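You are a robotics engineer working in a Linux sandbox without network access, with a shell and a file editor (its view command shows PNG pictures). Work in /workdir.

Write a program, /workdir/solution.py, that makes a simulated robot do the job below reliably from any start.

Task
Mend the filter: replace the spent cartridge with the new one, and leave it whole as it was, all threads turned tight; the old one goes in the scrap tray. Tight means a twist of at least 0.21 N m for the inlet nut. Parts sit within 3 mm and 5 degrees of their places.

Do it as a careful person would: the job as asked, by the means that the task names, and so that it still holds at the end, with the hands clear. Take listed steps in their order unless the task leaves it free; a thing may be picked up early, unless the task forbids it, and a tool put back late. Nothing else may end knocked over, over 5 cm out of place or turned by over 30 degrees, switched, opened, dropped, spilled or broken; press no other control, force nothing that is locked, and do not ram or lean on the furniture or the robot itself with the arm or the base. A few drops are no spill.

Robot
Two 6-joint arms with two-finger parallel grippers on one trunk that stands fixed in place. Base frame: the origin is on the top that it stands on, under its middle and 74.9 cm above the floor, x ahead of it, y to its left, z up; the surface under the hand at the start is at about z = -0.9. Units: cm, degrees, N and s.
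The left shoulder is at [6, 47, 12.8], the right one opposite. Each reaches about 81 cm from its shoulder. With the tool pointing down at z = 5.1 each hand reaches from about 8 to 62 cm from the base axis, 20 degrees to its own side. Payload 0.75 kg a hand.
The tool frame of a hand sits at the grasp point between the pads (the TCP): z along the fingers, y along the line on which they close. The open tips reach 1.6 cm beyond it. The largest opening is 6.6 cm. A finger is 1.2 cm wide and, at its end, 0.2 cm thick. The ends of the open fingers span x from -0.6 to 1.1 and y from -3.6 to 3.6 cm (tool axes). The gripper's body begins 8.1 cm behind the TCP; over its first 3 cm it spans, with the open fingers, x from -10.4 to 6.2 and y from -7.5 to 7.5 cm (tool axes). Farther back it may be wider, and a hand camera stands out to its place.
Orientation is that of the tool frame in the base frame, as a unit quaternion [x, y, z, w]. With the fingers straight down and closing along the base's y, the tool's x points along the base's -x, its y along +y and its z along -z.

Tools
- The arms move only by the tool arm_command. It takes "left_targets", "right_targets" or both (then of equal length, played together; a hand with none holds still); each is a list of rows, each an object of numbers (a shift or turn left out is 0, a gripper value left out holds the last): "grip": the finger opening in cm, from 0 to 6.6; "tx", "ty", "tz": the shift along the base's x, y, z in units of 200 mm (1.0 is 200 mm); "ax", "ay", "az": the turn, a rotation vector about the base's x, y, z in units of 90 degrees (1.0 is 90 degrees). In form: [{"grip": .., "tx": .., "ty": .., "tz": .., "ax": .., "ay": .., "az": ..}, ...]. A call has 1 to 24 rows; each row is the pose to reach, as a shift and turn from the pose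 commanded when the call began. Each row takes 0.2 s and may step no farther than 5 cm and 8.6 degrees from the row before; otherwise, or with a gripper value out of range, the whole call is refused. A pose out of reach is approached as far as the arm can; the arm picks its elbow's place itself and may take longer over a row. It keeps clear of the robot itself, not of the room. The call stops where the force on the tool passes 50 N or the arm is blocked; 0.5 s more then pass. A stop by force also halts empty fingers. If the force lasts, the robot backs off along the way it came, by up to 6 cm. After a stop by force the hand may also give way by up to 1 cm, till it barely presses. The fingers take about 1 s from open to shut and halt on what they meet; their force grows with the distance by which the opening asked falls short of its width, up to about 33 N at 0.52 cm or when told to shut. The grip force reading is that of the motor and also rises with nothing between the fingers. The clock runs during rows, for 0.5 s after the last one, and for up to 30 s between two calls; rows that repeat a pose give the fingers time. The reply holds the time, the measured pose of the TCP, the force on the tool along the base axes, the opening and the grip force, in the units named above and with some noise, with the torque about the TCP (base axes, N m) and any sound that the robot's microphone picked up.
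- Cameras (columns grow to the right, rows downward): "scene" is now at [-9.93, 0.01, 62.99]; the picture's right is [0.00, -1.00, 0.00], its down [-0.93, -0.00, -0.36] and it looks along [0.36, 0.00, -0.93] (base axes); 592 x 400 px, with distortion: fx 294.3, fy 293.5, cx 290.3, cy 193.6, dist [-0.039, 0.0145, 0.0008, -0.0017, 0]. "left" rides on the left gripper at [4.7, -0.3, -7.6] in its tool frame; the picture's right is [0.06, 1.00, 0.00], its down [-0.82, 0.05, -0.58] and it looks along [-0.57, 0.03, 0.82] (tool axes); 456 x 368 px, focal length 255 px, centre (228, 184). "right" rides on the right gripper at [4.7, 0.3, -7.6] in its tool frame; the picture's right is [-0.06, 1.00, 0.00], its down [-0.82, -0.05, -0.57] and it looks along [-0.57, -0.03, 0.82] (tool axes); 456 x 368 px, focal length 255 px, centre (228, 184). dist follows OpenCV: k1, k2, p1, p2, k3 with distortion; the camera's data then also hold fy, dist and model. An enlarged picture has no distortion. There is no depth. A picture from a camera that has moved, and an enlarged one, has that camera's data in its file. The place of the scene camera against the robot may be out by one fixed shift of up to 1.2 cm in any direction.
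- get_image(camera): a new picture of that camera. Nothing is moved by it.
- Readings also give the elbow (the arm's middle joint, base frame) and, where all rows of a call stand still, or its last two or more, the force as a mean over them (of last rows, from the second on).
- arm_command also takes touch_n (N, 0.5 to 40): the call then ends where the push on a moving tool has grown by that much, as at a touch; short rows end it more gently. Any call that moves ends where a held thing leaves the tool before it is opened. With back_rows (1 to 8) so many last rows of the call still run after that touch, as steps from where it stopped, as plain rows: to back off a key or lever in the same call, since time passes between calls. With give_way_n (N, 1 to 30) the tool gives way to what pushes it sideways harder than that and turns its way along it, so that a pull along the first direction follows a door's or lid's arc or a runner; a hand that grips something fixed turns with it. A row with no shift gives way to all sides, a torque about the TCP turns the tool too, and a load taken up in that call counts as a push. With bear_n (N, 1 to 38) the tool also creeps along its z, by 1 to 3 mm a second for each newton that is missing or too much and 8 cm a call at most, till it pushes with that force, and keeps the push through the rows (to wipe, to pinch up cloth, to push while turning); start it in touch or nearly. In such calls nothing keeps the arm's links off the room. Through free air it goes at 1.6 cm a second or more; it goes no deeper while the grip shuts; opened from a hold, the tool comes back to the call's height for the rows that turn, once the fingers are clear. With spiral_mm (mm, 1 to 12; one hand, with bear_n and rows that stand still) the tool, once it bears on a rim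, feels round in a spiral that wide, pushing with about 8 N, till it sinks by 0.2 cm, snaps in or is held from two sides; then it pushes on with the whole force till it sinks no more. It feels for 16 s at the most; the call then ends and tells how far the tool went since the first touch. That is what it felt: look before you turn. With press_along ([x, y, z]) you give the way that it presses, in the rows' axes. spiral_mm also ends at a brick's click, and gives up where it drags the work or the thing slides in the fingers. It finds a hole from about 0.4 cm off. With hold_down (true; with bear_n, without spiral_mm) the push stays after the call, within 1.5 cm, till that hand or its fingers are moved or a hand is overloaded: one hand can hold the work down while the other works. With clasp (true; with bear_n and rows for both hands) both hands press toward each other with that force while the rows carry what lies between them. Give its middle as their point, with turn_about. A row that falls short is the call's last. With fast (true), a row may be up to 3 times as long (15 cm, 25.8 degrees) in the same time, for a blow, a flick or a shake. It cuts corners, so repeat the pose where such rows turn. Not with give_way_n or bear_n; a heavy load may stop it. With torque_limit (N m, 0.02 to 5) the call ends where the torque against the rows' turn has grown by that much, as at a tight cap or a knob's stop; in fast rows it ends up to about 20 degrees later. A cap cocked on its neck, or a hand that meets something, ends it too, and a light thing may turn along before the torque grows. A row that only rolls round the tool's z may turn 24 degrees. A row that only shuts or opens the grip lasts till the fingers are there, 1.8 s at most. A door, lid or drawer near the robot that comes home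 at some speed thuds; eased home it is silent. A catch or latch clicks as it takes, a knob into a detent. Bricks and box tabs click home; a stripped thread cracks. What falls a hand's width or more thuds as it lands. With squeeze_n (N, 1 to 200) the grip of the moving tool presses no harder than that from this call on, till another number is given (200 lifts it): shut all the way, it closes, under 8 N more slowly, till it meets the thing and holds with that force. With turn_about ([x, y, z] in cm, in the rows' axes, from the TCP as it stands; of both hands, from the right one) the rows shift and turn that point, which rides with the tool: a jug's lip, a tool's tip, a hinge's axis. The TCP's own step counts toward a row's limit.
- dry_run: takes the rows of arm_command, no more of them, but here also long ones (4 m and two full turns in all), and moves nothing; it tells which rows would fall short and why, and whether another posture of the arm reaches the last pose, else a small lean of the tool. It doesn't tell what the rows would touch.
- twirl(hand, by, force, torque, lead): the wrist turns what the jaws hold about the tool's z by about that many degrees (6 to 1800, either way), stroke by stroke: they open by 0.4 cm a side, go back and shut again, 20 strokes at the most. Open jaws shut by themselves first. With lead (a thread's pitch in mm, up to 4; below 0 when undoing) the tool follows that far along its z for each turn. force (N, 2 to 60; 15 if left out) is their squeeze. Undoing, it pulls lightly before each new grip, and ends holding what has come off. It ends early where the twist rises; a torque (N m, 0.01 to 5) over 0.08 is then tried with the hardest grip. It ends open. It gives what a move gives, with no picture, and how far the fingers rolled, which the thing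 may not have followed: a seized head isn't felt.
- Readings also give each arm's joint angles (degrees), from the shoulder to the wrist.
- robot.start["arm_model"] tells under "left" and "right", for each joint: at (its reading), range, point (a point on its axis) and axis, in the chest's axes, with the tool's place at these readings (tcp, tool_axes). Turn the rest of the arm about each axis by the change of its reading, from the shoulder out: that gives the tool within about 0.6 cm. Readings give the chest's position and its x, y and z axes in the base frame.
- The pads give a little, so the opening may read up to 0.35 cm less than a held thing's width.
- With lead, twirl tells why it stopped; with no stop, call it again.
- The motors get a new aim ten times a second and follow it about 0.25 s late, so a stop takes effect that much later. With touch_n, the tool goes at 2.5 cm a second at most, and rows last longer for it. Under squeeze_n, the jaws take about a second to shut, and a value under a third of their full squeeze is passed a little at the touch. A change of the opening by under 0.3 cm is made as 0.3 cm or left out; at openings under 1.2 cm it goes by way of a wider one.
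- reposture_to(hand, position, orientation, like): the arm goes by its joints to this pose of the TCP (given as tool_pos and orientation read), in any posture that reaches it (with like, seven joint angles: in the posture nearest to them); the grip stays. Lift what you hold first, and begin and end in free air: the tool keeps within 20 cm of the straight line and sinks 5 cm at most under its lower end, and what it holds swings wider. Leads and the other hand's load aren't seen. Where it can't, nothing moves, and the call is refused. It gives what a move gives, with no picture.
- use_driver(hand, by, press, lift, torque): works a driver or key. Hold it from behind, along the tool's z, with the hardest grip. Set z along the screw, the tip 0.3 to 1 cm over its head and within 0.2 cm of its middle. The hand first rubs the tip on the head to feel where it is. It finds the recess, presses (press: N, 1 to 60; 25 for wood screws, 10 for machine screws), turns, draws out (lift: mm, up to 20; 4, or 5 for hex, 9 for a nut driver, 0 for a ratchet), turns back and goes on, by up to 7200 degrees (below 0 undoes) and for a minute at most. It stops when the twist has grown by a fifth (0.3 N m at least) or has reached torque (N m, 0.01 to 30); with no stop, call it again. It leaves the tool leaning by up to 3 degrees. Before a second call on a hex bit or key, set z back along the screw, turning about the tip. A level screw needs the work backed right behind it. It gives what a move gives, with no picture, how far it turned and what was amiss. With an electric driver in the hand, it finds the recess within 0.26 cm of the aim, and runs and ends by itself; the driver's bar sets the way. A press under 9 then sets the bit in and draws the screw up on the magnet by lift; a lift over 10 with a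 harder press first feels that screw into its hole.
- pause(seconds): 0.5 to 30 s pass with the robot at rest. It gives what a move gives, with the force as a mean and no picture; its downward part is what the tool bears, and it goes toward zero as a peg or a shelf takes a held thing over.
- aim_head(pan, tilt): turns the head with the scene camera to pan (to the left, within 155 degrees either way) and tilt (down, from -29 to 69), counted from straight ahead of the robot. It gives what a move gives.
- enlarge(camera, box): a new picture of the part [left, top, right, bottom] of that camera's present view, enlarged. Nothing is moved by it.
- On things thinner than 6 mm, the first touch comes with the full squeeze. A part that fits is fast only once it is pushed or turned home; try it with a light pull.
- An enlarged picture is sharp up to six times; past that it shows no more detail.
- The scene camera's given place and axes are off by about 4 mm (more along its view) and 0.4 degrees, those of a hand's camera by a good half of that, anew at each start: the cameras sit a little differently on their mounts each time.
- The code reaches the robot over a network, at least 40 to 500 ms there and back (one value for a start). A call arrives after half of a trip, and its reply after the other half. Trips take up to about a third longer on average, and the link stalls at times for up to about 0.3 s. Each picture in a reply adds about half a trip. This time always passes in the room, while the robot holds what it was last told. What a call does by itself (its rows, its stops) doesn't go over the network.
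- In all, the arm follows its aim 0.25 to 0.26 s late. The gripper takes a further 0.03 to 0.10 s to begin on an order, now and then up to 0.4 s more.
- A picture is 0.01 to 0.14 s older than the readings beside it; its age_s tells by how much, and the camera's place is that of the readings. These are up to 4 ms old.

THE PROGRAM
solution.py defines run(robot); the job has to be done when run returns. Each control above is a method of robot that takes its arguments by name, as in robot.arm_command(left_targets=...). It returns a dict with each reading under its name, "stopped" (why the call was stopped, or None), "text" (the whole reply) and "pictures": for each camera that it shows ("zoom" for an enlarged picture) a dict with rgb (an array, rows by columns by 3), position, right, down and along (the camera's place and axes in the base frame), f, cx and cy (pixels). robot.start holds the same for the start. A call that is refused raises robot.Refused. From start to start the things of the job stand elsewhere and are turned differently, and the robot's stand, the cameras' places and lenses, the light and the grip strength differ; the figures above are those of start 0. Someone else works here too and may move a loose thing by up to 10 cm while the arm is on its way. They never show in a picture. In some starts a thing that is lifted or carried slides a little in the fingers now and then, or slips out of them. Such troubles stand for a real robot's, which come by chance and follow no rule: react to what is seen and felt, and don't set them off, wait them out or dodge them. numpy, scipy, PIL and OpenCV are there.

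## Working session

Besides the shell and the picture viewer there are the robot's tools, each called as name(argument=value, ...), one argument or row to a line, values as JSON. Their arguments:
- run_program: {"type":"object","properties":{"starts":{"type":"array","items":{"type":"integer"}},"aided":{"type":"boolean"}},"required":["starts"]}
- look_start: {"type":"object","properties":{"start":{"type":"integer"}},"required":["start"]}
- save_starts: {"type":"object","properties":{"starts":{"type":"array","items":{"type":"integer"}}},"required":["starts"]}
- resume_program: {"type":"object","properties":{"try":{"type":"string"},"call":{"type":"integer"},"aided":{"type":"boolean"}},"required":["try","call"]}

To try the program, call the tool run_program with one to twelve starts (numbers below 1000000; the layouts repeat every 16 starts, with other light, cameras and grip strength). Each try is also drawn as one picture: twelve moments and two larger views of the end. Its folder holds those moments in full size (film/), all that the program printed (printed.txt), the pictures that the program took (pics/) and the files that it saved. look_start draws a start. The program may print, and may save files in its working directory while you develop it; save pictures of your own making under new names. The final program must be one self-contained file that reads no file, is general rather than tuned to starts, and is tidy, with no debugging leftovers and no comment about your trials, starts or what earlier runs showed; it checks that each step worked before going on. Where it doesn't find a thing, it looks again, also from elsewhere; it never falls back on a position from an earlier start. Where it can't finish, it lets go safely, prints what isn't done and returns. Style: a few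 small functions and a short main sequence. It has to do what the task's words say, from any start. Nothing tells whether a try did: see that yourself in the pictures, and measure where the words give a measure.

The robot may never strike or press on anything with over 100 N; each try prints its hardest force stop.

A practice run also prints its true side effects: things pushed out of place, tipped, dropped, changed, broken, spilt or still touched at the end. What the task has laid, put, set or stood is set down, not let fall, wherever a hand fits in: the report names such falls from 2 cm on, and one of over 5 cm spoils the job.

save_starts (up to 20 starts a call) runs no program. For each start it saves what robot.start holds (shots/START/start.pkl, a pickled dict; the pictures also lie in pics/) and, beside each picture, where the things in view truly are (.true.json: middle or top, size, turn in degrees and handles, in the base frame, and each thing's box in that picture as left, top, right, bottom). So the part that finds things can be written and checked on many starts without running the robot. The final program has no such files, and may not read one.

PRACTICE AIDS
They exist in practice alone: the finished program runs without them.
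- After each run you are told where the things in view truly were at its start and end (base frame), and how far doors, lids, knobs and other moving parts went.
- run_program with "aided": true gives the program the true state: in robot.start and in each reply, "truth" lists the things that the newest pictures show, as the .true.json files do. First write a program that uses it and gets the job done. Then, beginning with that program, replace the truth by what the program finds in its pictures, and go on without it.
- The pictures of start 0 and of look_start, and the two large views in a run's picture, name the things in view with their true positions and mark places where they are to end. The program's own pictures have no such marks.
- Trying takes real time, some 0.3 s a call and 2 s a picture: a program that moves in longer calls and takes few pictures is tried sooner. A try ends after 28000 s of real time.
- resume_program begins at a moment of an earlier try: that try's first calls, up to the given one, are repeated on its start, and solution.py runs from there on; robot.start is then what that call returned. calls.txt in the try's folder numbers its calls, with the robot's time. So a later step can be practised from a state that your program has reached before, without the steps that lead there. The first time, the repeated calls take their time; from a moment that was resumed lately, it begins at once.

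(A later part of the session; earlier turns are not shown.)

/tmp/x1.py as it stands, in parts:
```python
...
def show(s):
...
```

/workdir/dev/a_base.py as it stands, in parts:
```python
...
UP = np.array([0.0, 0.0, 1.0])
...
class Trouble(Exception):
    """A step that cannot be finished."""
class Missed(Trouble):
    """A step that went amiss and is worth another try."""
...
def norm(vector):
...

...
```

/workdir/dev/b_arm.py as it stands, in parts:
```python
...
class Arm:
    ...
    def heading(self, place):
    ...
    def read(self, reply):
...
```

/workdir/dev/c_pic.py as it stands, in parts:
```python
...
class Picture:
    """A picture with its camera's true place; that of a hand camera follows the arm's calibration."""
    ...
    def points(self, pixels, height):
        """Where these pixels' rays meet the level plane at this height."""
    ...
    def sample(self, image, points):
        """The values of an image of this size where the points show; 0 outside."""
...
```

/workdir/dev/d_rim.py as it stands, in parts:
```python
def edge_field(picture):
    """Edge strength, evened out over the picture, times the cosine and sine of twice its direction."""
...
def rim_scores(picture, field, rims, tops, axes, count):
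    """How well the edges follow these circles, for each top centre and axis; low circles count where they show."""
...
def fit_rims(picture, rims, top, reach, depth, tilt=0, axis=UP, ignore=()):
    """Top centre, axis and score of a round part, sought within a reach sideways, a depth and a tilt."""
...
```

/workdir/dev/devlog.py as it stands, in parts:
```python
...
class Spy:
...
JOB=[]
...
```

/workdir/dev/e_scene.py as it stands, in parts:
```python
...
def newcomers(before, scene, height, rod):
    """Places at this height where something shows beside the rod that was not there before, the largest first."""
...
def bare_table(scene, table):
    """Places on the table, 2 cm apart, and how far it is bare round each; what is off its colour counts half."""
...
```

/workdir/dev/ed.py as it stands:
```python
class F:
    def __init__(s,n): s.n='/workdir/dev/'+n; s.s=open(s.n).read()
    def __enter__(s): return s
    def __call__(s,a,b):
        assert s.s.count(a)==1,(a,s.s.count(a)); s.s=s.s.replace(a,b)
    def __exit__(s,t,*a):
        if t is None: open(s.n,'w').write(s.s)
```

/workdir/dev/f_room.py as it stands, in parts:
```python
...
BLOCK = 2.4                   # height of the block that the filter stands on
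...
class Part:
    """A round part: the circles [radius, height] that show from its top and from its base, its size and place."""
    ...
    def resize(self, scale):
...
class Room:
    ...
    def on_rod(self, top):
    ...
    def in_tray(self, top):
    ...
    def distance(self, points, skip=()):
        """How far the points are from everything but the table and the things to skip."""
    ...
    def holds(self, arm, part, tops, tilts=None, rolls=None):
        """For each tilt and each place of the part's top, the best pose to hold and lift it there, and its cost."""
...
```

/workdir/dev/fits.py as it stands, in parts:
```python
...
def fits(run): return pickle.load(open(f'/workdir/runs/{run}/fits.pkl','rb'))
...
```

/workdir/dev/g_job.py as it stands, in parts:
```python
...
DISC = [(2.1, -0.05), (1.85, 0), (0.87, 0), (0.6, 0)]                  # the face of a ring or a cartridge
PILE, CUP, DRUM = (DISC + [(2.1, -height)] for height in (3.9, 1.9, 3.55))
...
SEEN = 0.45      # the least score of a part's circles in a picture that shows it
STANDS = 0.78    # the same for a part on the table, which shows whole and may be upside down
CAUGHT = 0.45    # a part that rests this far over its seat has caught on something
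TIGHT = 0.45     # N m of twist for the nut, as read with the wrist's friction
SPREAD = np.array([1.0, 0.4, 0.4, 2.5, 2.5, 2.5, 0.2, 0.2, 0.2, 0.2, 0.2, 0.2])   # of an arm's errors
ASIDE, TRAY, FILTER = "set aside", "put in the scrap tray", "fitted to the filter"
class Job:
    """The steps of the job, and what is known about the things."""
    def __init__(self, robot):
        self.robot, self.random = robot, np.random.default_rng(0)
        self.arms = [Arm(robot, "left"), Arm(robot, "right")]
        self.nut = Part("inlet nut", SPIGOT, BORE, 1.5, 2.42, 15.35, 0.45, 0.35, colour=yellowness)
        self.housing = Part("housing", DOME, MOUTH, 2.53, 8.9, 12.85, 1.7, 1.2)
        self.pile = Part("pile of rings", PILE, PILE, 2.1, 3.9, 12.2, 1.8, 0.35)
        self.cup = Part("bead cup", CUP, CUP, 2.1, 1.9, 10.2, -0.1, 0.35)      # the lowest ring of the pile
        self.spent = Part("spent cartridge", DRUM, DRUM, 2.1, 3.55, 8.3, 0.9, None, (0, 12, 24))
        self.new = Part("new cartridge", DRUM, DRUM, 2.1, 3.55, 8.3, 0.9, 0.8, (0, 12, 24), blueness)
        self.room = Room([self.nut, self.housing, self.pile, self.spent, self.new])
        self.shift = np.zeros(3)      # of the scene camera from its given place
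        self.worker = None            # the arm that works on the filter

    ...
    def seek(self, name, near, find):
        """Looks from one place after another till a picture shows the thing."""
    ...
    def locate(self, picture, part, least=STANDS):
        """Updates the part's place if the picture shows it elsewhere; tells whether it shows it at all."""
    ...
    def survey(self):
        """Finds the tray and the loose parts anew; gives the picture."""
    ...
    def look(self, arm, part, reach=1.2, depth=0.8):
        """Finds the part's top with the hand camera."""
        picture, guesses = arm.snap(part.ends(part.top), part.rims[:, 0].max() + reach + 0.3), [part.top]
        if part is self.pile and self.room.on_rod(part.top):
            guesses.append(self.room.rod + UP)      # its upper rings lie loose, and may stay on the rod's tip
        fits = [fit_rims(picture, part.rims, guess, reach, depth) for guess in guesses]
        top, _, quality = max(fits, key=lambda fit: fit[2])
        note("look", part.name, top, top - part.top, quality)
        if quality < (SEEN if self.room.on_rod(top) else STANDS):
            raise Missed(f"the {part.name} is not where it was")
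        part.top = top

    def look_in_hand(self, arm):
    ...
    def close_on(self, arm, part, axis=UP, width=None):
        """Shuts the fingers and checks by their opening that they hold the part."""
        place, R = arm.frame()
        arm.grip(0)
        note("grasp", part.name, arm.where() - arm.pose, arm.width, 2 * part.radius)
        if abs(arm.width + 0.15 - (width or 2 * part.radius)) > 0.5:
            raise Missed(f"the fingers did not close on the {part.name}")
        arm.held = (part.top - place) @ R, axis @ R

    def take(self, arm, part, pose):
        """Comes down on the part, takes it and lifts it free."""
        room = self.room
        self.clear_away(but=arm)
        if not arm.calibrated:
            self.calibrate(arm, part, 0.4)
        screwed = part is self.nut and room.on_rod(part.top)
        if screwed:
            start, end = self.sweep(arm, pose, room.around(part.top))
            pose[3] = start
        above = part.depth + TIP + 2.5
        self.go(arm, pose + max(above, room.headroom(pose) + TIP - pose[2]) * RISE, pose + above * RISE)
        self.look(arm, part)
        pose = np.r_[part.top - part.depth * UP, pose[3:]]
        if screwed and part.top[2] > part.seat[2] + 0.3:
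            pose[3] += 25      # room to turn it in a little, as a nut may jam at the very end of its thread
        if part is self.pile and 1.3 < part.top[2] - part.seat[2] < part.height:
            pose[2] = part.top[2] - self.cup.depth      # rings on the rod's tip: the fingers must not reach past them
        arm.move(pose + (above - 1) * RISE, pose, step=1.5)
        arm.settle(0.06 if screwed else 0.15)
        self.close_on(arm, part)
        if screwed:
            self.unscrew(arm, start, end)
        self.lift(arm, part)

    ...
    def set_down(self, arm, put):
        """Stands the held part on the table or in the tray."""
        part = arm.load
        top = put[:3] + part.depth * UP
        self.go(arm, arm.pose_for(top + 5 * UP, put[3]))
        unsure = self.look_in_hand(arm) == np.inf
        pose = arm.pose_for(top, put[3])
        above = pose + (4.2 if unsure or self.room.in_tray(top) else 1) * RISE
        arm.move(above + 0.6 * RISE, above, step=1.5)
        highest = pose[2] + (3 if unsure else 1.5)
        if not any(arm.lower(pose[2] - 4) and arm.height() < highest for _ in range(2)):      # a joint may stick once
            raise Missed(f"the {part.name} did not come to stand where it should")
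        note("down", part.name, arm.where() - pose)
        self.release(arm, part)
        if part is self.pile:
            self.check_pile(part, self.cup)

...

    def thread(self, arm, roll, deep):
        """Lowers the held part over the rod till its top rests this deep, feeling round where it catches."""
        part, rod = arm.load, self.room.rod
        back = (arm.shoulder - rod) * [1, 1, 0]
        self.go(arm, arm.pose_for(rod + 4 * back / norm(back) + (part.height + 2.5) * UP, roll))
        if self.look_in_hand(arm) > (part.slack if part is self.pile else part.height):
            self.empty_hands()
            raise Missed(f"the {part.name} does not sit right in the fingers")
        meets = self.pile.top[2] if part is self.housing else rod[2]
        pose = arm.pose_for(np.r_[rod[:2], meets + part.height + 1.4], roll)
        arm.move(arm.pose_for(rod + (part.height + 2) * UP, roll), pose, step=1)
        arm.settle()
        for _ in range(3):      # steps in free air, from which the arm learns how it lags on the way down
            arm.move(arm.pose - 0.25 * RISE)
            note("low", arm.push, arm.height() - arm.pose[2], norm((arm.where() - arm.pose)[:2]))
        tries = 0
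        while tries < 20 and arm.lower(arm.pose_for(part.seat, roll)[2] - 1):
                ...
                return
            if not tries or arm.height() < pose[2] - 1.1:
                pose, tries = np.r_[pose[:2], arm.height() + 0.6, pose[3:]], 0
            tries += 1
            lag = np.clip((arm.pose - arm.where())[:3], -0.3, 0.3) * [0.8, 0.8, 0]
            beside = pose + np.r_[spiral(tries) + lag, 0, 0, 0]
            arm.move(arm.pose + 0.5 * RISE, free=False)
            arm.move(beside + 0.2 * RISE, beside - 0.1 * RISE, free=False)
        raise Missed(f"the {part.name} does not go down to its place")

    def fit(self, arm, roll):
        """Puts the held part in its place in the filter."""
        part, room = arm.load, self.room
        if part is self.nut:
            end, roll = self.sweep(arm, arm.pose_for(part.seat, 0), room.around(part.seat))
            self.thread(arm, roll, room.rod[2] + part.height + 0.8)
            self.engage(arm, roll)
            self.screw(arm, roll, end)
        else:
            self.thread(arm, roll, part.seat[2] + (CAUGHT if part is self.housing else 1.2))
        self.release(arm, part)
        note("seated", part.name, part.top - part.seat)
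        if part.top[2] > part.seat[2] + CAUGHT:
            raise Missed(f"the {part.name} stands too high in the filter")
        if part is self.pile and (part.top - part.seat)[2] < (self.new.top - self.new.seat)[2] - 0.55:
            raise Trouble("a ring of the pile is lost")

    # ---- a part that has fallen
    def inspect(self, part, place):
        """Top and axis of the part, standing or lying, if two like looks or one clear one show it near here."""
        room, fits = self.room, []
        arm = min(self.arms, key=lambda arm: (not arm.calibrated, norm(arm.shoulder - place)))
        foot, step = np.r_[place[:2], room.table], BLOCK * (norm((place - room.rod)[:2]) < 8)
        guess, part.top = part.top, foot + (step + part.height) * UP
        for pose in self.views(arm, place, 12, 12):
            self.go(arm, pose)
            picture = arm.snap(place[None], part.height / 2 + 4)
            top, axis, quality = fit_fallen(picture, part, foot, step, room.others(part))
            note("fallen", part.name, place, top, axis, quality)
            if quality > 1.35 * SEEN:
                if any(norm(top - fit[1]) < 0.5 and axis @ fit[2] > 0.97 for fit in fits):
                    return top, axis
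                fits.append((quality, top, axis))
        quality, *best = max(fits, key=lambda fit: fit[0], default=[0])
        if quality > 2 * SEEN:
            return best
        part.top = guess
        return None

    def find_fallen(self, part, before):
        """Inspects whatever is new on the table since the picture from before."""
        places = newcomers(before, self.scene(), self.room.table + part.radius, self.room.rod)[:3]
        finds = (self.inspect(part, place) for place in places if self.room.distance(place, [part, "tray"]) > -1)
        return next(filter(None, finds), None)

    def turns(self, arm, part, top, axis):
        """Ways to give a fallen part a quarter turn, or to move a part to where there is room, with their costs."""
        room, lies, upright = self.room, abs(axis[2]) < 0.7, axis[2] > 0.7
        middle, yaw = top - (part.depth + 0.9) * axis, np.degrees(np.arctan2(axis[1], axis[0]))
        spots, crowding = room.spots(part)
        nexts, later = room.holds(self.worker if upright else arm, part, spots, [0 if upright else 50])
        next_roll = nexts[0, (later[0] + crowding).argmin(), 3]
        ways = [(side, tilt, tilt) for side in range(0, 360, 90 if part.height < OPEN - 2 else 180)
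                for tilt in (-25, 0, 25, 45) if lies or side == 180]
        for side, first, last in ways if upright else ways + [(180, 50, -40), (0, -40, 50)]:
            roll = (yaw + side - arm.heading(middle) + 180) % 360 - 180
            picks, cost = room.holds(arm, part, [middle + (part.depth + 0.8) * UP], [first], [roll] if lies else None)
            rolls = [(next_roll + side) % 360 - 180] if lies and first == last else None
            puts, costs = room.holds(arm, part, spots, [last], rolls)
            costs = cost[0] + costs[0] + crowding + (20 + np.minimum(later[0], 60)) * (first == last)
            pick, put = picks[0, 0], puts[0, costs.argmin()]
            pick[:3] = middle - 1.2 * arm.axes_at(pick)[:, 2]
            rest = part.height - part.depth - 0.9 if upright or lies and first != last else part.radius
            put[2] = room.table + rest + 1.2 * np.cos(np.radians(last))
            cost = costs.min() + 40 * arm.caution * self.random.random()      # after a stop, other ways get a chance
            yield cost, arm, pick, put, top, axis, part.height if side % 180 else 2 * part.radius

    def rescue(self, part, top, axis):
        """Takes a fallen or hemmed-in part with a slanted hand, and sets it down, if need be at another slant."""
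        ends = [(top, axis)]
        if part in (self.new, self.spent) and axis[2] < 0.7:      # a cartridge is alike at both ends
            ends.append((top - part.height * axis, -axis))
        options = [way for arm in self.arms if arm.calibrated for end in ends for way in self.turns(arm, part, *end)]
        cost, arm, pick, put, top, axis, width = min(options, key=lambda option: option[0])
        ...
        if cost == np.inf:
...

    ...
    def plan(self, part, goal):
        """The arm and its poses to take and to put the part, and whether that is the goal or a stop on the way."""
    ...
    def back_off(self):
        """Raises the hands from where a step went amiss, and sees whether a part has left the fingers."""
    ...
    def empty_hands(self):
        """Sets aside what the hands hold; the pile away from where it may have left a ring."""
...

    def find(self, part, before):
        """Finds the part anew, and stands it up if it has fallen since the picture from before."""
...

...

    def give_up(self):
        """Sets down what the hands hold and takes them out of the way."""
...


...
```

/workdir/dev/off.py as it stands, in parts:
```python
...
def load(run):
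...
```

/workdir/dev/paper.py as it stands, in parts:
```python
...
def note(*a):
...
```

```bash
cd /workdir/dev; cat off.py | cut -c1-200; cat > t35.py <<'EOF'
from fits import *
import os,re
out=[]
runs=[r for r in sorted(os.listdir('../runs')) if r[:3] in('041','044','045','053','054','055','060','066','067') and os.path.exists(f'../runs/{r}/fits.pkl')]
for run in runs:
    J=[(x,json.load(open(x))) for x in sorted(glob.glob(f'/workdir/runs/{run}/pics/*_zoom.json'))]
    def pic(F):
        for x,j in J:
            if abs(j['f']-F['f'])<.1 and abs(j['cx']-.5-F['c'][0])<.1 and abs(j['cy']-.5-F['c'][1])<.1 and np.allclose(j['position'],F['given'],atol=.006):
                if not os.path.exists(x[:-5]+'.png'): return None
                p=Picture(dict(j,rgb=np.array(Image.open(x[:-5]+'.png').convert('RGB')))); p.place,p.axes=F['place'],F['axes']; return p
    notes=open(f'../runs/{run}/notes.txt').read()
    Fs=fits(run); seen=set()
    for call,kind,name in re.findall(r'\[(\d+)\] (look|spot) (pile|spent|new)',notes):
        if (kind,name) in seen: continue
        F=max([F for F in Fs if F['call']==int(call)],key=lambda F:F['out'][2],default=None)
        if F is None or F['out'][2]<0.7 or 'given' not in F: continue
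        p=pic(F)
        if p is None: continue
        seen.add((kind,name)); top=F['out'][0]
        a0=np.arctan2(*(p.place-top)[1::-1])
        def ring(r,h,half=np.pi):
            a=a0+np.linspace(-half,half,24); return np.median(p.sample(p.rgb,top+np.c_[r*np.cos(a),r*np.sin(a),h+0*a]),0)
        s=F['rims'][0,0]/2.1
        out.append((run,kind,name,ring(1.97*s,0)))
        if name=='pile':
            out.append((run,kind,'mesh',ring(1.4*s,0)))
            if kind=='spot':
                out.append((run,kind,'padside',ring(2.08*s,-1.45*s,.7))); out.append((run,kind,'cupside',ring(2.1*s,-2.1*s,.7))); out.append((run,kind,'table',ring(3.2,-3.9)))
pickle.dump(out,open('t35.pkl','wb'))
for key in sorted({o[1:3] for o in out}):
    c=np.array([o[3] for o in out if o[1:3]==key]); hsv=cv2.cvtColor(c[None].astype(np.float32),cv2.COLOR_RGB2HSV)[0]
    print(key,len(c),'H',np.percentile(hsv[:,0],[0,5,50,95,100]).round(),'S',np.percentile(hsv[:,1],[0,5,50,95,100]).round(2),'V',np.percentile(hsv[:,2],[0,5,50,95,100]).round())
EOF
time python3 t35.py
```

```text
"""offline helpers"""
import pickle, glob, json, os, sys, time
from PIL import Image
def load_code(*parts):
    g={}
    for p in parts: exec(compile(open(f'/workdir/dev/{p}.py').read(),f'/workdir/dev/{p}.py','exec'),g)
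    return g
RUNS=['012_start0','014_start17','013_start18','013_start19','014_start20','013_start21','013_start22','014_start23','014_start24','014_start25','014_start26','014_start27','014_start28','014_start29'
import numpy as np
np.set_printoptions(precision=2, suppress=True, linewidth=190)
class Fake:
    def __init__(s,start): s.start=start
def load(run):
    d=f'/workdir/runs/{run}'
    start,log=pickle.load(open(d+'/log.pkl','rb'))
    out=[]; last=start; used=set()
    files=[(x,json.load(open(x[:-4]+'.json'))) for x in sorted(glob.glob(d+'/pics/*.png')) if not os.path.basename(x).startswith('000')]
    for i,(name,kw,r) in enumerate(log):
        if 'left_joint angles' in r: last=r
        for c,p in r.get('pictures',{}).items():
            f=next((x for x,j in files if x.endswith(c+'.png') and np.allclose(j['position'],p['position'],atol=.02) and abs(j['f']-p['f'])<.1 and x not in used),None)
            if f is None: continue
            used.add(f)
            out.append(dict(i=i+1,kind=c,cam=kw.get('camera'),data=p,file=f,reply=last,truth=r.get('truth')))
    return start,log,out
def pic(G,e,arm=None):
    data=dict(e['data']); data['rgb']=np.array(Image.open(e['file']).convert('RGB'))
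    if arm: arm.read(e['reply'])
    return G['Picture'](data,arm)
import cv2
def draw(G,p,rims,top,axis=(0,0,1),scale=2,col=(0,255,0),im=None,txt=None):
    if im is None: im=cv2.resize(p.rgb.astype(np.uint8),None,fx=scale,fy=scale,interpolation=cv2.INTER_CUBIC)
    axis=np.array(axis,float); u=np.cross(axis,[0,1,.01]); u/=np.linalg.norm(u); v=np.cross(axis,u)
    a=np.linspace(0,2*np.pi,48,endpoint=False)[:,None]
    for r,z in np.array(rims)[:,:2]:
        o=u*np.cos(a)+v*np.sin(a); P=top+r*o+z*axis
        if z<=-1: P=P[((p.place-P)*o).sum(1)>0]
        for q in p.pixels(P): cv2.circle(im,tuple(int(x) for x in np.round(((q+.5)*scale-.5)*16)),16,col,-1,cv2.LINE_AA,4)
    if txt: cv2.putText(im,txt,(5,20),0,.6,(255,255,0),2)
    return im
def sheet(ims,cols,name='m'):
    h=max(m.shape[0] for m in ims); w=max(m.shape[1] for m in ims)
    W=np.zeros((h*((len(ims)+cols-1)//cols),w*min(cols,len(ims)),3),np.uint8)
    for i,m in enumerate(ims): W[(i//cols)*h:(i//cols)*h+m.shape[0],(i%cols)*w:(i%cols)*w+m.shape[1]]=m
    Image.fromarray(W).save(f'/workdir/pics/{name}.png')
def truths(start,out):
    T={}
    for t in start['truth']: T[t['name']]=t
    for e in out:
        for t in e['truth'] or []: T.setdefault(t['name'],t)
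    return T
('look', 'mesh') 108 H [ 31.  46.  95. 162. 188.] S [0.01 0.06 0.11 0.17 0.2 ] V [ 93. 110. 135. 188. 205.]
('look', 'new') 108 H [204. 209. 217. 223. 226.] S [0.54 0.64 0.76 0.84 0.9 ] V [126. 133. 175. 227. 255.]
('look', 'pile') 108 H [110. 113. 127. 137. 141.] S [0.49 0.53 0.61 0.71 0.76] V [107. 117. 157. 211. 242.]
('look', 'spent') 108 H [14. 21. 32. 44. 52.] S [0.16 0.21 0.31 0.41 0.49] V [ 62.  73. 100. 134. 140.]
('spot', 'cupside') 108 H [14. 19. 27. 35. 42.] S [0.44 0.52 0.69 0.89 0.97] V [ 72.  85. 161. 211. 237.]
('spot', 'mesh') 108 H [ 11.  37. 102. 234. 353.] S [0.   0.03 0.08 0.17 0.24] V [ 56. 140. 188. 247. 255.]
('spot', 'new') 108 H [203. 208. 216. 222. 226.] S [0.52 0.6  0.75 0.82 0.85] V [ 61. 151. 189. 236. 254.]
('spot', 'padside') 108 H [  9.  19.  45. 312. 344.] S [0.   0.02 0.1  0.26 0.35] V [ 81.  98. 158. 213. 238.]
('spot', 'pile') 108 H [106. 113. 128. 138. 148.] S [0.18 0.33 0.54 0.65 0.72] V [ 60. 143. 188. 218. 249.]
('spot', 'spent') 108 H [16. 22. 33. 44. 94.] S [0.05 0.24 0.33 0.43 0.49] V [ 34.  84. 106. 138. 154.]
('spot', 'table') 108 H [  1.  14.  39.  72. 144.] S [0.03 0.16 0.28 0.42 0.52] V [ 53.  89. 139. 175. 221.]
real	0m15.633s
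user	0m6.102s
sys	0m0.530s
```

```bash
cd /workdir/dev; python3 - <<'EOF'
from ed import F
with F('d_rim.py') as r:
    r('''def rim_scores(picture, field, rims, tops, axes, count):
    """How well the edges follow these circles, for each top centre and axis; low circles count where they show."""
''','''def rim_scores(picture, field, mask, rims, tops, axes, count):
    """How well the edges follow these circles, for each top centre and axis; low circles count where they show.

    The band between the first two circles has to lie in the mask, if there is one.
    """
''')
    r('''    return fit[:, facing | (rims[:, 1:] > -1)].mean(-1)
''','''    share = 1 if mask is None else picture.sample(mask, points[:, :2].mean(1)).mean(-1) / 255
    return share * fit[:, facing | (rims[:, 1:] > -1)].mean(-1)
''')
    r('tilt=0, axis=UP, ignore=()):','tilt=0, axis=UP, ignore=(), tint=None):')
    r('''for blur in (0.05, 0.02)] + [field]
''','''for blur in (0.05, 0.02)] + [field]
    mask = tint and cv2.dilate(cv2.inRange(cv2.cvtColor(picture.rgb, cv2.COLOR_RGB2HSV), *tint), None)
''')
    r('''        return open_face * rim_scores(picture, fields[min(number // 3, 2)], rims, tops, axes, 32 if number < 6 else 72)
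''','''        edges, count = fields[min(number // 3, 2)], 32 if number < 6 else 72
        return open_face * rim_scores(picture, edges, mask, rims, tops, axes, count)
''')
    r('0, axis, ignore), rims)','0, axis, ignore, part.tint), rims)')
    r('15, axis, ignore), rims)','15, axis, ignore, part.tint), rims)')
with F('a_base.py') as r:
    r('''    """A step that went amiss and is worth another try."""
''','''    """A step that went amiss and is worth another try."""


class Lost(Missed):
    """A part has fallen, or is not where or as it should be."""
''')
with F('b_arm.py') as r:
    r('''                self.caution += 0 if "held thing" in stop else 0.6
''','''                if "held thing" in stop:
                    raise Lost(f"a part has left the {self.name} hand")
                self.caution += 0.6
''')
with F('f_room.py') as r:
    r('''slack, tilts=(0,), colour=None):
        self.name, self.colour = name, colour
''','''slack, tilts=(0,), colour=None, tint=None):
        self.name, self.colour, self.tint = name, colour, tint                 # tint: the HSV range of a ring's rim
''')
    r('''        self.resize(1.03)
''','''        self.before = None                            # the scene before it was first moved
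        self.resize(1.03)
''')
    r('''        """The round tops that could be mistaken for the part's."""
''','''        """The round tops that could be mistaken for the part's."""
        if part.tint:
            return []
''')
with F('g_job.py') as r:
    r('''PILE, CUP, DRUM = (DISC + [(2.1, -height)] for height in (3.9, 1.9, 3.55))
''','''PILE, PAD, CUP, DRUM = (DISC + [(2.1, -height)] for height in (3.9, 1.1, 1.9, 3.55))
GREEN, WHITE, ORANGE = [(90, 0.3, 60), (160, 1, 255)], [(0, 0, 155), (360, 0.25, 255)], [(10, 0.45, 140), (55, 1, 255)]
''')
    r('''        self.cup = Part("bead cup", CUP, CUP, 2.1, 1.9, 10.2, -0.1, 0.35)      # the lowest ring of the pile
''','''        self.rings = [Part("inlet screen", DISC, DISC, 2.1, 0.9, 12.2, -1.0, 0.35, tint=GREEN),
                      Part("sediment pad", PAD, PAD, 2.1, 1.1, 11.3, -0.8, 0.35, tint=WHITE),
                      Part("bead cup", CUP, CUP, 2.1, 1.9, 10.2, -0.1, 0.35, tint=ORANGE)]
''')
    r('''        room, guesses = self.room, []
        if part.top is not None:
            guesses += [(part.top, 1.2), (np.r_[part.top[:2], height], 11)]
''','''        room, guesses = self.room, []
        last = part.origin if part.top is None else part.top
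        if last is not None:
            guesses += [(last, 1.2), (np.r_[last[:2], height], 11)]
        if part.tint:
            guesses += [(part.seat, 4)]
''')
    r('''            top, _, quality = fit_rims(zoom, part.rims, guess, reach, 0.045 * norm(guess - zoom.place), ignore=alike)
''','''            depth = 0.045 * norm(guess - zoom.place)
            top, _, quality = fit_rims(zoom, part.rims, guess, reach, depth, ignore=alike, tint=part.tint)
''')
EOF
grep -n "def spot" -A48 g_job.py | cut -c1-130 | tail -32; grep -n "rim_scores" *.py | grep -v "^t[0-9]\|^final\|^x_" | cut -c1-330
python3 - <<'EOF'
import re,glob,numpy as np
A=[];B=[];C=[];S=[]
for f in sorted(glob.glob('/workdir/runs/*/notes.txt')):
    run=f.split('/')[3]
    if run<'041': continue
    t=open(f).read()
    if 'DROP' in t or 'HACK' in t or 'resumed' in t: continue
    ch=re.findall(r'chart ([\d.]+) \[(.*?)\] (-?[\d.]+)',t)
    if not ch: continue
    s,table=float(ch[-1][0]),float(ch[-1][2])
    for m in re.finditer(r'look pile of rings \[(.*?)\] \[(.*?)\] ([\d.]+)',t):
        z=float(m[1].split()[2])-table
        if float(m[3])>.7: (A if z<7 else B).append((round(z-(3.9 if z<7 else 12.2)*s,2),run))
    for m in re.finditer(r'spot pile of rings 1.20 \[(.*?)\] \[(.*?)\] ([\d.]+)',t): S.append(np.array(m[2].split(),float))
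print(len(A),sorted(A)[:8],sorted(A)[-4:]);print(len(B),sorted(B)[:8],sorted(B)[-6:])
print(np.percentile(S,[0,2,50,98,100],axis=0))
EOF
```

```text
78-            if guess is part.top and room.on_rod(guess) and quality > least:
79-                return top
80-            apart = not self.worker or room.distance(picture.level(top, height), [part, "tray"]) > -0.5
81-            if apart and quality > STANDS:
82-                return top
83-        return None
84-
85-    def locate(self, picture, part, least=STANDS):
86-        """Updates the part's place if the picture shows it elsewhere; tells whether it shows it at all."""
87-        height = self.room.table + part.height
88-        top = self.spot(picture, part, height, least)
89-        if top is None:
90-            return False
91-        if self.room.on_rod(top):
92-            part.top = np.r_[self.room.rod[:2], max(top[2], part.seat[2])]
93-        elif part.top is None or norm(picture.level(top, part.top[2]) - part.top) > 0.9:
94-            part.top = picture.level(top, height)
95-            note("LOCATED", part.name, part.top)
96-        return True
97-
98-    def locate_tray(self, picture):
99-        tray = find_tray(picture, self.room.table)
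100-        self.room.tray = tray or self.room.tray
101-        return tray is not None
102-
103-    def survey(self):
104-        """Finds the tray and the loose parts anew; gives the picture."""
105-        scene = self.scene()
106-        self.locate_tray(scene)
107-        for part in self.room.parts:
108-            if not self.room.on_rod(part.top) and all(arm.load is not part for arm in self.arms):
109-                self.locate(scene, part)
d_rim.py:10:def rim_scores(picture, field, mask, rims, tops, axes, count):
d_rim.py:49:        return open_face * rim_scores(picture, edges, mask, rims, tops, axes, count)
g_job.py:220:        note("in hand", part.name, (now - top) @ R, np.degrees((axis_now - axis) @ R), quality, rim_scores(picture, edge_field(picture), part.rims[-1:], now[None], axis_now[None], 72), arm.width)
250 [(-2.11, '054_start194'), (-2.11, '054_start194'), (-2.09, '054_start194'), (-2.08, '054_start194'), (-2.07, '054_start194'), (-0.9, '044_start151'), (-0.38, '045_start166'), (-0.37, '045_start166')] [(0.18, '068_start303'), (0.19, '045_start162'), (0.21, '055_start204'), (0.22, '055_start204')]
242 [(-0.29, '045_start166'), (-0.29, '054_start198'), (-0.29, '062_start278'), (-0.28, '045_start166'), (-0.28, '068_start260'), (-0.27, '045_start161'), (-0.27, '045_start164'), (-0.27, '054_start198')] [(0.15, '045_start159'), (0.15, '055_start204'), (0.15, '066_start290'), (0.15, '067_start306'), (0.19, '055_start204'), (3.2, '067_start303')]
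[[-0.54 -0.39 -2.15]
 [-0.36 -0.35 -2.1 ]
 [ 0.18  0.11 -0.46]
 [ 0.89  0.53  0.05]
 [ 0.99  0.7   2.29]]
```

```bash
cd /workdir/dev; python3 - <<'EOF'
from ed import F
import re
with F('g_job.py') as r:
    r('12.2, 1.8, 0.35)','12.2, 1.8, 0.35, tint=GREEN)')
    r('''            if apart and quality > STANDS:
''','''            if quality > STANDS and (apart or part.tint and room.on_rod(top)):
''')
    r(', rim_scores(picture, edge_field(picture), part.rims[-1:], now[None], axis_now[None], 72)','')
    r('''        if part is self.pile and self.room.on_rod(part.top):
            guesses.append(self.room.rod + UP)      # its upper rings lie loose, and may stay on the rod's tip
        fits = [fit_rims(picture, part.rims, guess, reach, depth) for guess in guesses]
''','''        if part.tint and self.room.on_rod(part.top):      # loose rings may be anywhere on the rod, or on its tip
            guesses += [self.room.rod + height * UP for height in (1, -0.4, -1.8, -3.2, -4.6)]
        fits = [fit_rims(picture, part.rims, guess, reach, depth, tint=part.tint) for guess in guesses]
''')
    r('''            raise Missed(f"the {part.name} is not where it was")
        part.top = top
''','''            raise Lost(f"the {part.name} is not where it was")
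        height = part.level if self.room.on_rod(top) else part.height
        if part is self.pile and top[2] < self.room.table + height - 0.65:
            raise Lost("the pile lacks a ring")
        part.top = top
''')
    r('raise Missed(f"the fingers did not close','raise Lost(f"the fingers did not close')
    r('pose[2] = part.top[2] - self.cup.depth      # rings','pose[2] = part.top[2] + 0.1      # rings')
    a=r.s.index('        if part is self.pile:\n            self.check_pile'); b=r.s.index('\n    def thread(')
    r.s=r.s[:a]+r.s[b:]
    r('meets = self.pile.top[2]','meets = self.pile.seat[2]')
    r('raise Missed(f"the {part.name} does not go down','raise Lost(f"the {part.name} does not go down')
    r('''            raise Missed(f"the {part.name} stands too high in the filter")
        if part is self.pile and (part.top - part.seat)[2] < (self.new.top - self.new.seat)[2] - 0.55:
            raise Trouble("a ring of the pile is lost")
''','''            raise Lost(f"the {part.name} stands too high in the filter")
''')
    r('''        foot, step = np.r_[place[:2], room.table], BLOCK * (norm((place - room.rod)[:2]) < 8)
''','''        foot, step = np.r_[place[:2], room.table], 3 if part.tint else BLOCK * (norm((place - room.rod)[:2]) < 8)
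''')
    a=r.s.index('    def find_fallen('); b=r.s.index('    def turns(')
    r.s=r.s[:a]+'''    def find_fallen(self, part):
        """Inspects whatever unknown has come onto the table since the part was first moved."""
        places = newcomers(part.before, self.scene(), self.room.table + part.radius, self.room.rod)
        places = [place for place in places if self.room.distance(place, [part, "tray"]) > -1]
        return next(filter(None, (self.inspect(part, place) for place in places[:5])), None)

'''+r.s[b:]
    r('''        room, lies, upright = self.room, abs(axis[2]) < 0.7, axis[2] > 0.7
        middle, yaw = top - (part.depth + 0.9) * axis, np.degrees(np.arctan2(axis[1], axis[0]))
''','''        room, lies, upright, depth = self.room, abs(axis[2]) < 0.7, axis[2] > 0.7, max(part.depth + 0.9, 0.3)
        middle, yaw = top - depth * axis, np.degrees(np.arctan2(axis[1], axis[0]))
''')
    r('if lies or side == 180]','if lies or not side % 180]')
    r('''            roll = (yaw + side - arm.heading(middle) + 180) % 360 - 180
            picks, cost = room.holds(arm, part, [middle + (part.depth + 0.8) * UP], [first], [roll] if lies else None)
''','''            rolls = [(yaw + side - arm.heading(middle) + 180) % 360 - 180] if abs(axis[2]) < LEVEL else None
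            picks, cost = room.holds(arm, part, [middle + (part.depth + 0.8) * UP], [first], rolls)
''')
    r('rest = part.height - part.depth - 0.9 if','rest = part.height - depth if')
    r('''        if part in (self.new, self.spent) and axis[2] < 0.7:      # a cartridge is alike at both ends
''','''        if part in (self.new, self.spent, *self.rings) and axis[2] < 0.7:      # these are alike at both ends
''')
    r('''TIGHT = 0.45 ''','''LEVEL = 0.985    # the least cosine of the lean of a part that stands
TIGHT = 0.45 ''')
    a=r.s.index('    def find(self'); b=r.s.index('    def give_up(')
    r.s=r.s[:a]+'''    def find(self, part):
        """Finds the part anew, and stands it up if it has fallen; a ring may lie on others, and gets a close look."""
        seen = self.locate(self.scene(), part)
        if seen and (self.room.on_rod(part.top) or part not in self.rings):
            return
        fallen = seen and self.inspect(part, part.top) or self.find_fallen(part)
        if fallen and (fallen[1][2] > LEVEL or part is self.spent and self.room.in_tray(fallen[0])):
            part.top = fallen[0]
        elif fallen:
            self.rescue(part, *fallen)
        else:
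            near = next(top for top in (part.top, part.origin, self.room.rod) if top is not None)
            self.seek(part.name, near, lambda picture: self.locate(picture, part, SEEN))

    def split(self, pile):
        """Gives up the pile as a whole: its rings become parts of their own, which have yet to be found."""
        for ring in self.rings:
            ring.resize(pile.scale)
            ring.seat, ring.origin = (top + (ring.level - pile.level) * UP for top in (pile.seat, pile.top))
            ring.before = pile.before
        self.room.parts = [part for part in self.room.parts if part is not pile] + self.rings
        self.room.bare = bare_table(self.scene(), self.room.table)

    def arrived(self, part, goal):
        """Whether the part is at its goal without being carried there."""
        if goal == ASIDE:
            return abs(part.top[2] - part.height - self.room.table) < 0.55
        return goal == TRAY and self.room.in_tray(part.top)

    def carry(self, part, goal):
        """Carries the part to its goal, and begins anew where that goes amiss."""
        miss, losses = None, 0
        for arm in self.arms:
            arm.caution /= 2
        for _ in range(14):
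            try:
                if miss:
                    self.back_off()
                scene = self.survey()
                part.before = part.before or scene
                self.empty_hands()
                if part is self.pile:
                    if losses > (1 if self.room.on_rod(part.top) else 0):      # the rod keeps the rings together
                        return self.split(part)
                elif miss or part.top is None or part in self.rings:
                    self.find(part)
                if goal == TRAY and self.room.tray is None:
                    self.seek("scrap tray", -self.room.rod, self.locate_tray)
                if self.arrived(part, goal):
                    return
                miss = None
                arm, pick, put, final = self.plan(part, goal)
                self.take(arm, part, pick)
                if final and goal == FILTER:
                    return self.fit(arm, put[3])
                self.set_down(arm, put)
                if final:
                    return
            except Missed as error:
                miss, losses = error, losses + isinstance(error, Lost)
                note("MISSED", miss)
        raise Trouble(miss or f"the {part.name} is out of reach")

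    def bring(self, part, goal):
        """Gets the part to its goal; a pile that has come apart is laid out from the top, and goes ring by ring."""
        if part in self.room.parts:
            self.carry(part, goal)
        if part not in self.room.parts:
            for ring in self.rings[:-1]:
                self.carry(ring, ASIDE)
            for ring in self.rings[::-1]:
                self.carry(ring, goal)

'''+r.s[b:]
EOF
cat > x_split.py <<'EOF'

# experiment: the pile comes apart. The fingers open for a moment at a random point of its way.
_ga=Spy.__getattr__
def _ga2(s,name):
    g=_ga(s,name)
    if name!='arm_command': return g
    def h(**kw):
        job=JOB[0]
        if not hasattr(job,'chaos'):
            job.chaos=np.random.default_rng(int(s.start['pictures']['scene']['rgb'].sum())); job.count=int(job.chaos.integers(0,LIMIT))
        key=[k for k in kw if 'targets' in k][0]; rows=kw[key]
        arm=[a for a in job.arms if key.startswith(a.name)][0]
        if arm.load is job.pile and len(rows)>5 and job.count>=0:
            k=job.count; job.count-=len(rows)
            if job.count<0:
                k=min(k,len(rows)-2)
                rows=[dict(r) for r in rows[:k+3]]; rows[k]['grip']=min(6.6,arm.width+0.7)
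                r=g(**{key:rows}); r=g(**{key:[{'grip':0.0}]})
                note('DROP',arm.load.name,r[arm.name+'_tool_pos'],r[arm.name+'_grip_width']); print('drop',arm.load.name,end='; ')
                return dict(r,stopped='the held thing left')
        return g(**kw)
    return h
LIMIT=90
Spy.__getattr__=_ga2
_bring=Job.bring
def bring(self,part,goal):
    if part is self.housing and goal==FILTER: raise Trouble('RINGS DONE')
    return _bring(self,part,goal)
Job.bring=bring
EOF
sh build.sh x_split.py; awk 'length>120' a_base.py b_arm.py c_pic.py d_rim.py e_scene.py f_room.py g_job.py | grep -v "note("; python3 -m pyflakes ../solution.py 2>/dev/null | head; cat nq.sh
```

```text
# notes without the step lists
grep -v -e ' low ' -e ' route ' -e ' wind ' /workdir/runs/$1/notes.txt | cut -c1-${2:-170} | sed 's/  */ /g; s/\[ /[/g; s/ \]/]/g'
```

run_program(
  starts=[400,401,402,403,404,405,406,407,408,409,410,411],
  aided=true,
)

```text
start 400: the program ran to its end; ended at 8 s after 7 calls; force stops 0; side effects: none; picture: runs/082_start400/film.png
truly, at the start (base frame, cm): new cartridge middle [9.6, -3.0, 0.9], turned 155.0 degrees; filter housing middle [9.9, 11.0, 7.5], turned -100.0 degrees; inlet nut middle [9.9, 11.0, 13.3], turned -94.0 degrees; scrap top [1.1, -23.0, -0.5], turned -100.0 degrees; leaflet middle [32.3, -2.2, 13.2], turned -84.0 degrees
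truly, at the end (base frame, cm): new cartridge middle [9.6, -3.0, 0.9], turned 155.0 degrees; filter housing middle [9.9, 11.0, 7.5], turned -100.0 degrees; inlet nut middle [9.9, 11.0, 13.3], turned -94.0 degrees; scrap top [1.1, -23.0, -0.5], turned -100.0 degrees
TypeError: fit_rims() got an unexpected keyword argument 'tint'. Did you mean 'tilt'?

start 401: the program ran to its end; ended at 13 s after 8 calls; force stops 0; side effects: none; picture: runs/082_start401/film.png
truly, at the start (base frame, cm): new cartridge middle [8.6, -9.6, 1.2], turned -152.0 degrees; filter housing middle [17.4, 9.0, 7.8], turned -94.0 degrees; inlet nut middle [17.4, 9.0, 13.7], turned 126.0 degrees; scrap top [12.0, -25.8, -0.2], turned -94.0 degrees; leaflet middle [44.8, 6.5, 13.4], turned -114.0 degrees; scrap tray middle [12.0, -25.8, 1.1], turned -94.0 degrees
truly, at the end (base frame, cm): new cartridge middle [8.6, -9.6, 1.2], turned -152.0 degrees; filter housing middle [17.4, 9.0, 7.8], turned -94.0 degrees; inlet nut middle [17.4, 9.0, 13.7], turned 126.0 degrees; scrap top [12.0, -25.8, -0.2], turned -94.0 degrees; scrap tray middle [12.0, -25.8, 1.1], turned -94.0 degrees
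TypeError: fit_rims() got an unexpected keyword argument 'tint'. Did you mean 'tilt'?

start 402: the program ran to its end; ended at 8 s after 7 calls; force stops 0; side effects: none; picture: runs/082_start402/film.png
truly, at the start (base frame, cm): new cartridge middle [9.3, -7.4, 1.3], turned -179.0 degrees; filter housing middle [12.4, 10.3, 8.2], turned -90.0 degrees; inlet nut middle [12.4, 10.3, 14.2], turned -90.0 degrees; scrap top [9.2, -24.6, -0.2], turned -90.0 degrees; leaflet middle [33.6, 14.0, 13.4], turned -75.0 degrees; scrap tray middle [9.2, -24.6, 1.2], turned -90.0 degrees
truly, at the end (base frame, cm): new cartridge middle [9.3, -7.4, 1.3], turned -179.0 degrees; filter housing middle [12.4, 10.3, 8.2], turned -90.0 degrees; inlet nut middle [12.4, 10.3, 14.2], turned -90.0 degrees; scrap top [9.2, -24.6, -0.2], turned -90.0 degrees; leaflet middle [33.6, 14.0, 13.4], turned -75.0 degrees; scrap tray middle [9.2, -24.6, 1.2], turned -90.0 degrees
TypeError: fit_rims() got an unexpected keyword argument 'tint'. Did you mean 'tilt'?

start 403: the program ran to its end; ended at 15 s after 7 calls; force stops 0; side effects: none; picture: runs/082_start403/film.png
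truly, at the start (base frame, cm): new cartridge middle [16.7, -8.2, 1.0], turned 142.0 degrees; filter housing middle [14.4, 8.7, 7.7], turned -99.0 degrees; inlet nut middle [14.4, 8.7, 13.5], turned 56.0 degrees; scrap top [5.8, -25.3, -0.5], turned -99.0 degrees; leaflet middle [44.2, 17.1, 11.6], turned -104.0 degrees; scrap tray middle [5.8, -25.3, 0.8], turned -99.0 degrees
truly, at the end (base frame, cm): new cartridge middle [16.7, -8.2, 1.0], turned 142.0 degrees; filter housing middle [14.4, 8.7, 7.7], turned -99.0 degrees; inlet nut middle [14.4, 8.7, 13.5], turned 56.0 degrees; scrap top [5.8, -25.3, -0.5], turned -99.0 degrees; leaflet middle [44.2, 17.1, 11.6], turned -104.0 degrees; scrap tray middle [5.8, -25.3, 0.8], turned -99.0 degrees
TypeError: fit_rims() got an unexpected keyword argument 'tint'. Did you mean 'tilt'?

start 404: the program ran to its end; ended at 14 s after 7 calls; force stops 0; side effects: none; picture: runs/082_start404/film.png
truly, at the start (base frame, cm): new cartridge middle [8.3, -9.4, 1.8], turned 59.0 degrees; filter housing middle [10.7, 9.0, 8.7], turned -96.0 degrees; inlet nut middle [10.7, 9.0, 14.9], turned -139.0 degrees; scrap top [4.3, -25.5, 0.4], turned -96.0 degrees; leaflet middle [35.3, -0.8, 13.3], turned -84.0 degrees; scrap tray middle [4.3, -25.5, 1.8], turned -96.0 degrees
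truly, at the end (base frame, cm): new cartridge middle [8.3, -9.4, 1.8], turned 59.0 degrees; filter housing middle [10.7, 9.0, 8.7], turned -96.0 degrees; inlet nut middle [10.7, 9.0, 14.9], turned -139.0 degrees; scrap top [4.3, -25.5, 0.4], turned -96.0 degrees; scrap tray middle [4.3, -25.5, 1.8], turned -96.0 degrees
TypeError: fit_rims() got an unexpected keyword argument 'tint'. Did you mean 'tilt'?

start 405: the program ran to its end; ended at 14 s after 7 calls; force stops 0; side effects: none; picture: runs/082_start405/film.png
truly, at the start (base frame, cm): new cartridge middle [27.8, 7.3, 0.9], turned -83.0 degrees; filter housing middle [19.8, 11.9, 7.6], turned -93.0 degrees; inlet nut middle [19.8, 11.9, 13.7], turned 64.0 degrees; scrap top [15.2, -22.9, -0.6], turned -93.0 degrees; leaflet middle [43.9, -2.3, 11.5], turned -89.0 degrees; scrap tray middle [15.2, -22.9, 0.7], turned -93.0 degrees
truly, at the end (base frame, cm): new cartridge middle [27.8, 7.3, 0.9], turned -83.0 degrees; filter housing middle [19.8, 11.9, 7.6], turned -93.0 degrees; inlet nut middle [19.8, 11.9, 13.7], turned 64.0 degrees; scrap top [15.2, -22.9, -0.6], turned -93.0 degrees; scrap tray middle [15.2, -22.9, 0.7], turned -93.0 degrees
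TypeError: fit_rims() got an unexpected keyword argument 'tint'. Did you mean 'tilt'?

start 406: the program ran to its end; ended at 8 s after 7 calls; force stops 0; side effects: none; picture: runs/082_start406/film.png
truly, at the start (base frame, cm): new cartridge middle [12.8, -8.5, 1.2], turned -123.0 degrees; filter housing middle [12.6, 12.6, 8.2], turned -100.0 degrees; inlet nut middle [12.6, 12.6, 14.5], turned -37.0 degrees; scrap top [3.7, -21.4, -0.3], turned -100.0 degrees; leaflet middle [39.3, 14.1, 12.4], turned -118.0 degrees
truly, at the end (base frame, cm): new cartridge middle [12.8, -8.5, 1.2], turned -123.0 degrees; filter housing middle [12.6, 12.6, 8.2], turned -100.0 degrees; inlet nut middle [12.6, 12.6, 14.5], turned -37.0 degrees; scrap top [3.7, -21.4, -0.3], turned -100.0 degrees; leaflet middle [39.3, 14.1, 12.4], turned -118.0 degrees
TypeError: fit_rims() got an unexpected keyword argument 'tint'. Did you mean 'tilt'?

start 407: the program ran to its end; ended at 13 s after 7 calls; force stops 0; side effects: none; picture: runs/082_start407/film.png
truly, at the start (base frame, cm): new cartridge middle [23.7, 7.1, 1.7], turned -136.0 degrees; filter housing middle [13.4, 8.3, 8.6], turned -78.0 degrees; inlet nut middle [13.4, 8.3, 14.6], turned 46.0 degrees; scrap top [22.2, -12.8, 0.3], turned -163.0 degrees; leaflet middle [45.1, 18.4, 13.7], turned -73.0 degrees; scrap tray middle [22.2, -12.8, 1.5], turned -163.0 degrees
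truly, at the end (base frame, cm): new cartridge middle [23.7, 7.1, 1.7], turned -136.0 degrees; filter housing middle [13.4, 8.3, 8.6], turned -78.0 degrees; inlet nut middle [13.4, 8.3, 14.6], turned 46.0 degrees; scrap top [22.2, -12.8, 0.3], turned -163.0 degrees; leaflet middle [45.1, 18.4, 13.7], turned -73.0 degrees; scrap tray middle [22.2, -12.8, 1.5], turned -163.0 degrees
TypeError: fit_rims() got an unexpected keyword argument 'tint'. Did you mean 'tilt'?

start 408: the program ran to its end; ended at 10 s after 7 calls; force stops 0; side effects: none; picture: runs/082_start408/film.png
truly, at the start (base frame, cm): new cartridge middle [17.5, 6.9, 1.8], turned -60.0 degrees; filter housing middle [13.8, -11.4, 8.8], turned 100.0 degrees; inlet nut middle [13.8, -11.4, 14.8], turned 40.0 degrees; scrap top [10.4, 23.6, 0.4], turned 100.0 degrees; scrap tray middle [10.4, 23.6, 1.7], turned 100.0 degrees
truly, at the end (base frame, cm): new cartridge middle [17.5, 6.9, 1.8], turned -60.0 degrees; filter housing middle [13.8, -11.4, 8.8], turned 100.0 degrees; inlet nut middle [13.8, -11.4, 14.8], turned 40.0 degrees; scrap top [10.4, 23.6, 0.4], turned 100.0 degrees; scrap tray middle [10.4, 23.6, 1.7], turned 100.0 degrees
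TypeError: fit_rims() got an unexpected keyword argument 'tint'. Did you mean 'tilt'?

start 409: the program ran to its end; ended at 9 s after 7 calls; force stops 0; side effects: none; picture: runs/082_start409/film.png
truly, at the start (base frame, cm): new cartridge middle [5.6, -9.0, 0.9], turned -131.0 degrees; filter housing middle [8.6, 4.4, 7.5], turned -93.0 degrees; inlet nut middle [8.6, 4.4, 13.3], turned 14.0 degrees; scrap top [1.7, -23.3, -0.5], turned -102.0 degrees; leaflet middle [24.5, -1.5, 11.6], turned -100.0 degrees; scrap tray middle [1.7, -23.3, 0.7], turned -102.0 degrees
truly, at the end (base frame, cm): new cartridge middle [5.6, -9.0, 0.9], turned -131.0 degrees; filter housing middle [8.6, 4.4, 7.5], turned -93.0 degrees; inlet nut middle [8.6, 4.4, 13.3], turned 14.0 degrees; scrap top [1.7, -23.3, -0.5], turned -102.0 degrees
TypeError: fit_rims() got an unexpected keyword argument 'tint'. Did you mean 'tilt'?

start 410: the program ran to its end; ended at 13 s after 8 calls; force stops 0; side effects: none; picture: runs/082_start410/film.png
truly, at the start (base frame, cm): new cartridge middle [11.0, 4.1, 1.1], turned 127.0 degrees; filter housing middle [20.3, 10.6, 7.7], turned -96.0 degrees; inlet nut middle [20.3, 10.6, 13.4], turned 51.0 degrees; scrap top [7.6, -17.1, -0.2], turned 76.0 degrees; leaflet middle [39.9, -4.1, 12.5], turned -98.0 degrees; scrap tray middle [7.6, -17.1, 1.1], turned 76.0 degrees
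truly, at the end (base frame, cm): new cartridge middle [11.0, 4.1, 1.1], turned 127.0 degrees; filter housing middle [20.3, 10.6, 7.7], turned -96.0 degrees; inlet nut middle [20.3, 10.6, 13.4], turned 51.0 degrees; scrap top [7.6, -17.1, -0.2], turned 76.0 degrees
TypeError: fit_rims() got an unexpected keyword argument 'tint'. Did you mean 'tilt'?

start 411: the program ran to its end; ended at 14 s after 7 calls; force stops 0; side effects: none; picture: runs/082_start411/film.png
truly, at the start (base frame, cm): new cartridge middle [15.0, -9.3, 1.2], turned 27.0 degrees; filter housing middle [11.9, 10.8, 7.9], turned -85.0 degrees; inlet nut middle [11.9, 10.8, 13.8], turned 128.0 degrees; scrap top [12.2, -24.3, -0.2], turned -85.0 degrees; leaflet middle [35.8, 9.7, 12.8], turned -75.0 degrees; scrap tray middle [12.2, -24.3, 1.1], turned -85.0 degrees
truly, at the end (base frame, cm): new cartridge middle [15.0, -9.3, 1.2], turned 27.0 degrees; filter housing middle [11.9, 10.8, 7.9], turned -85.0 degrees; inlet nut middle [11.9, 10.8, 13.8], turned 128.0 degrees; scrap top [12.2, -24.3, -0.2], turned -85.0 degrees; scrap tray middle [12.2, -24.3, 1.1], turned -85.0 degrees; leaflet middle [35.8, 9.7, 12.8], turned -75.0 degrees
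TypeError: fit_rims() got an unexpected keyword argument 'tint'. Did you mean 'tilt'?
```

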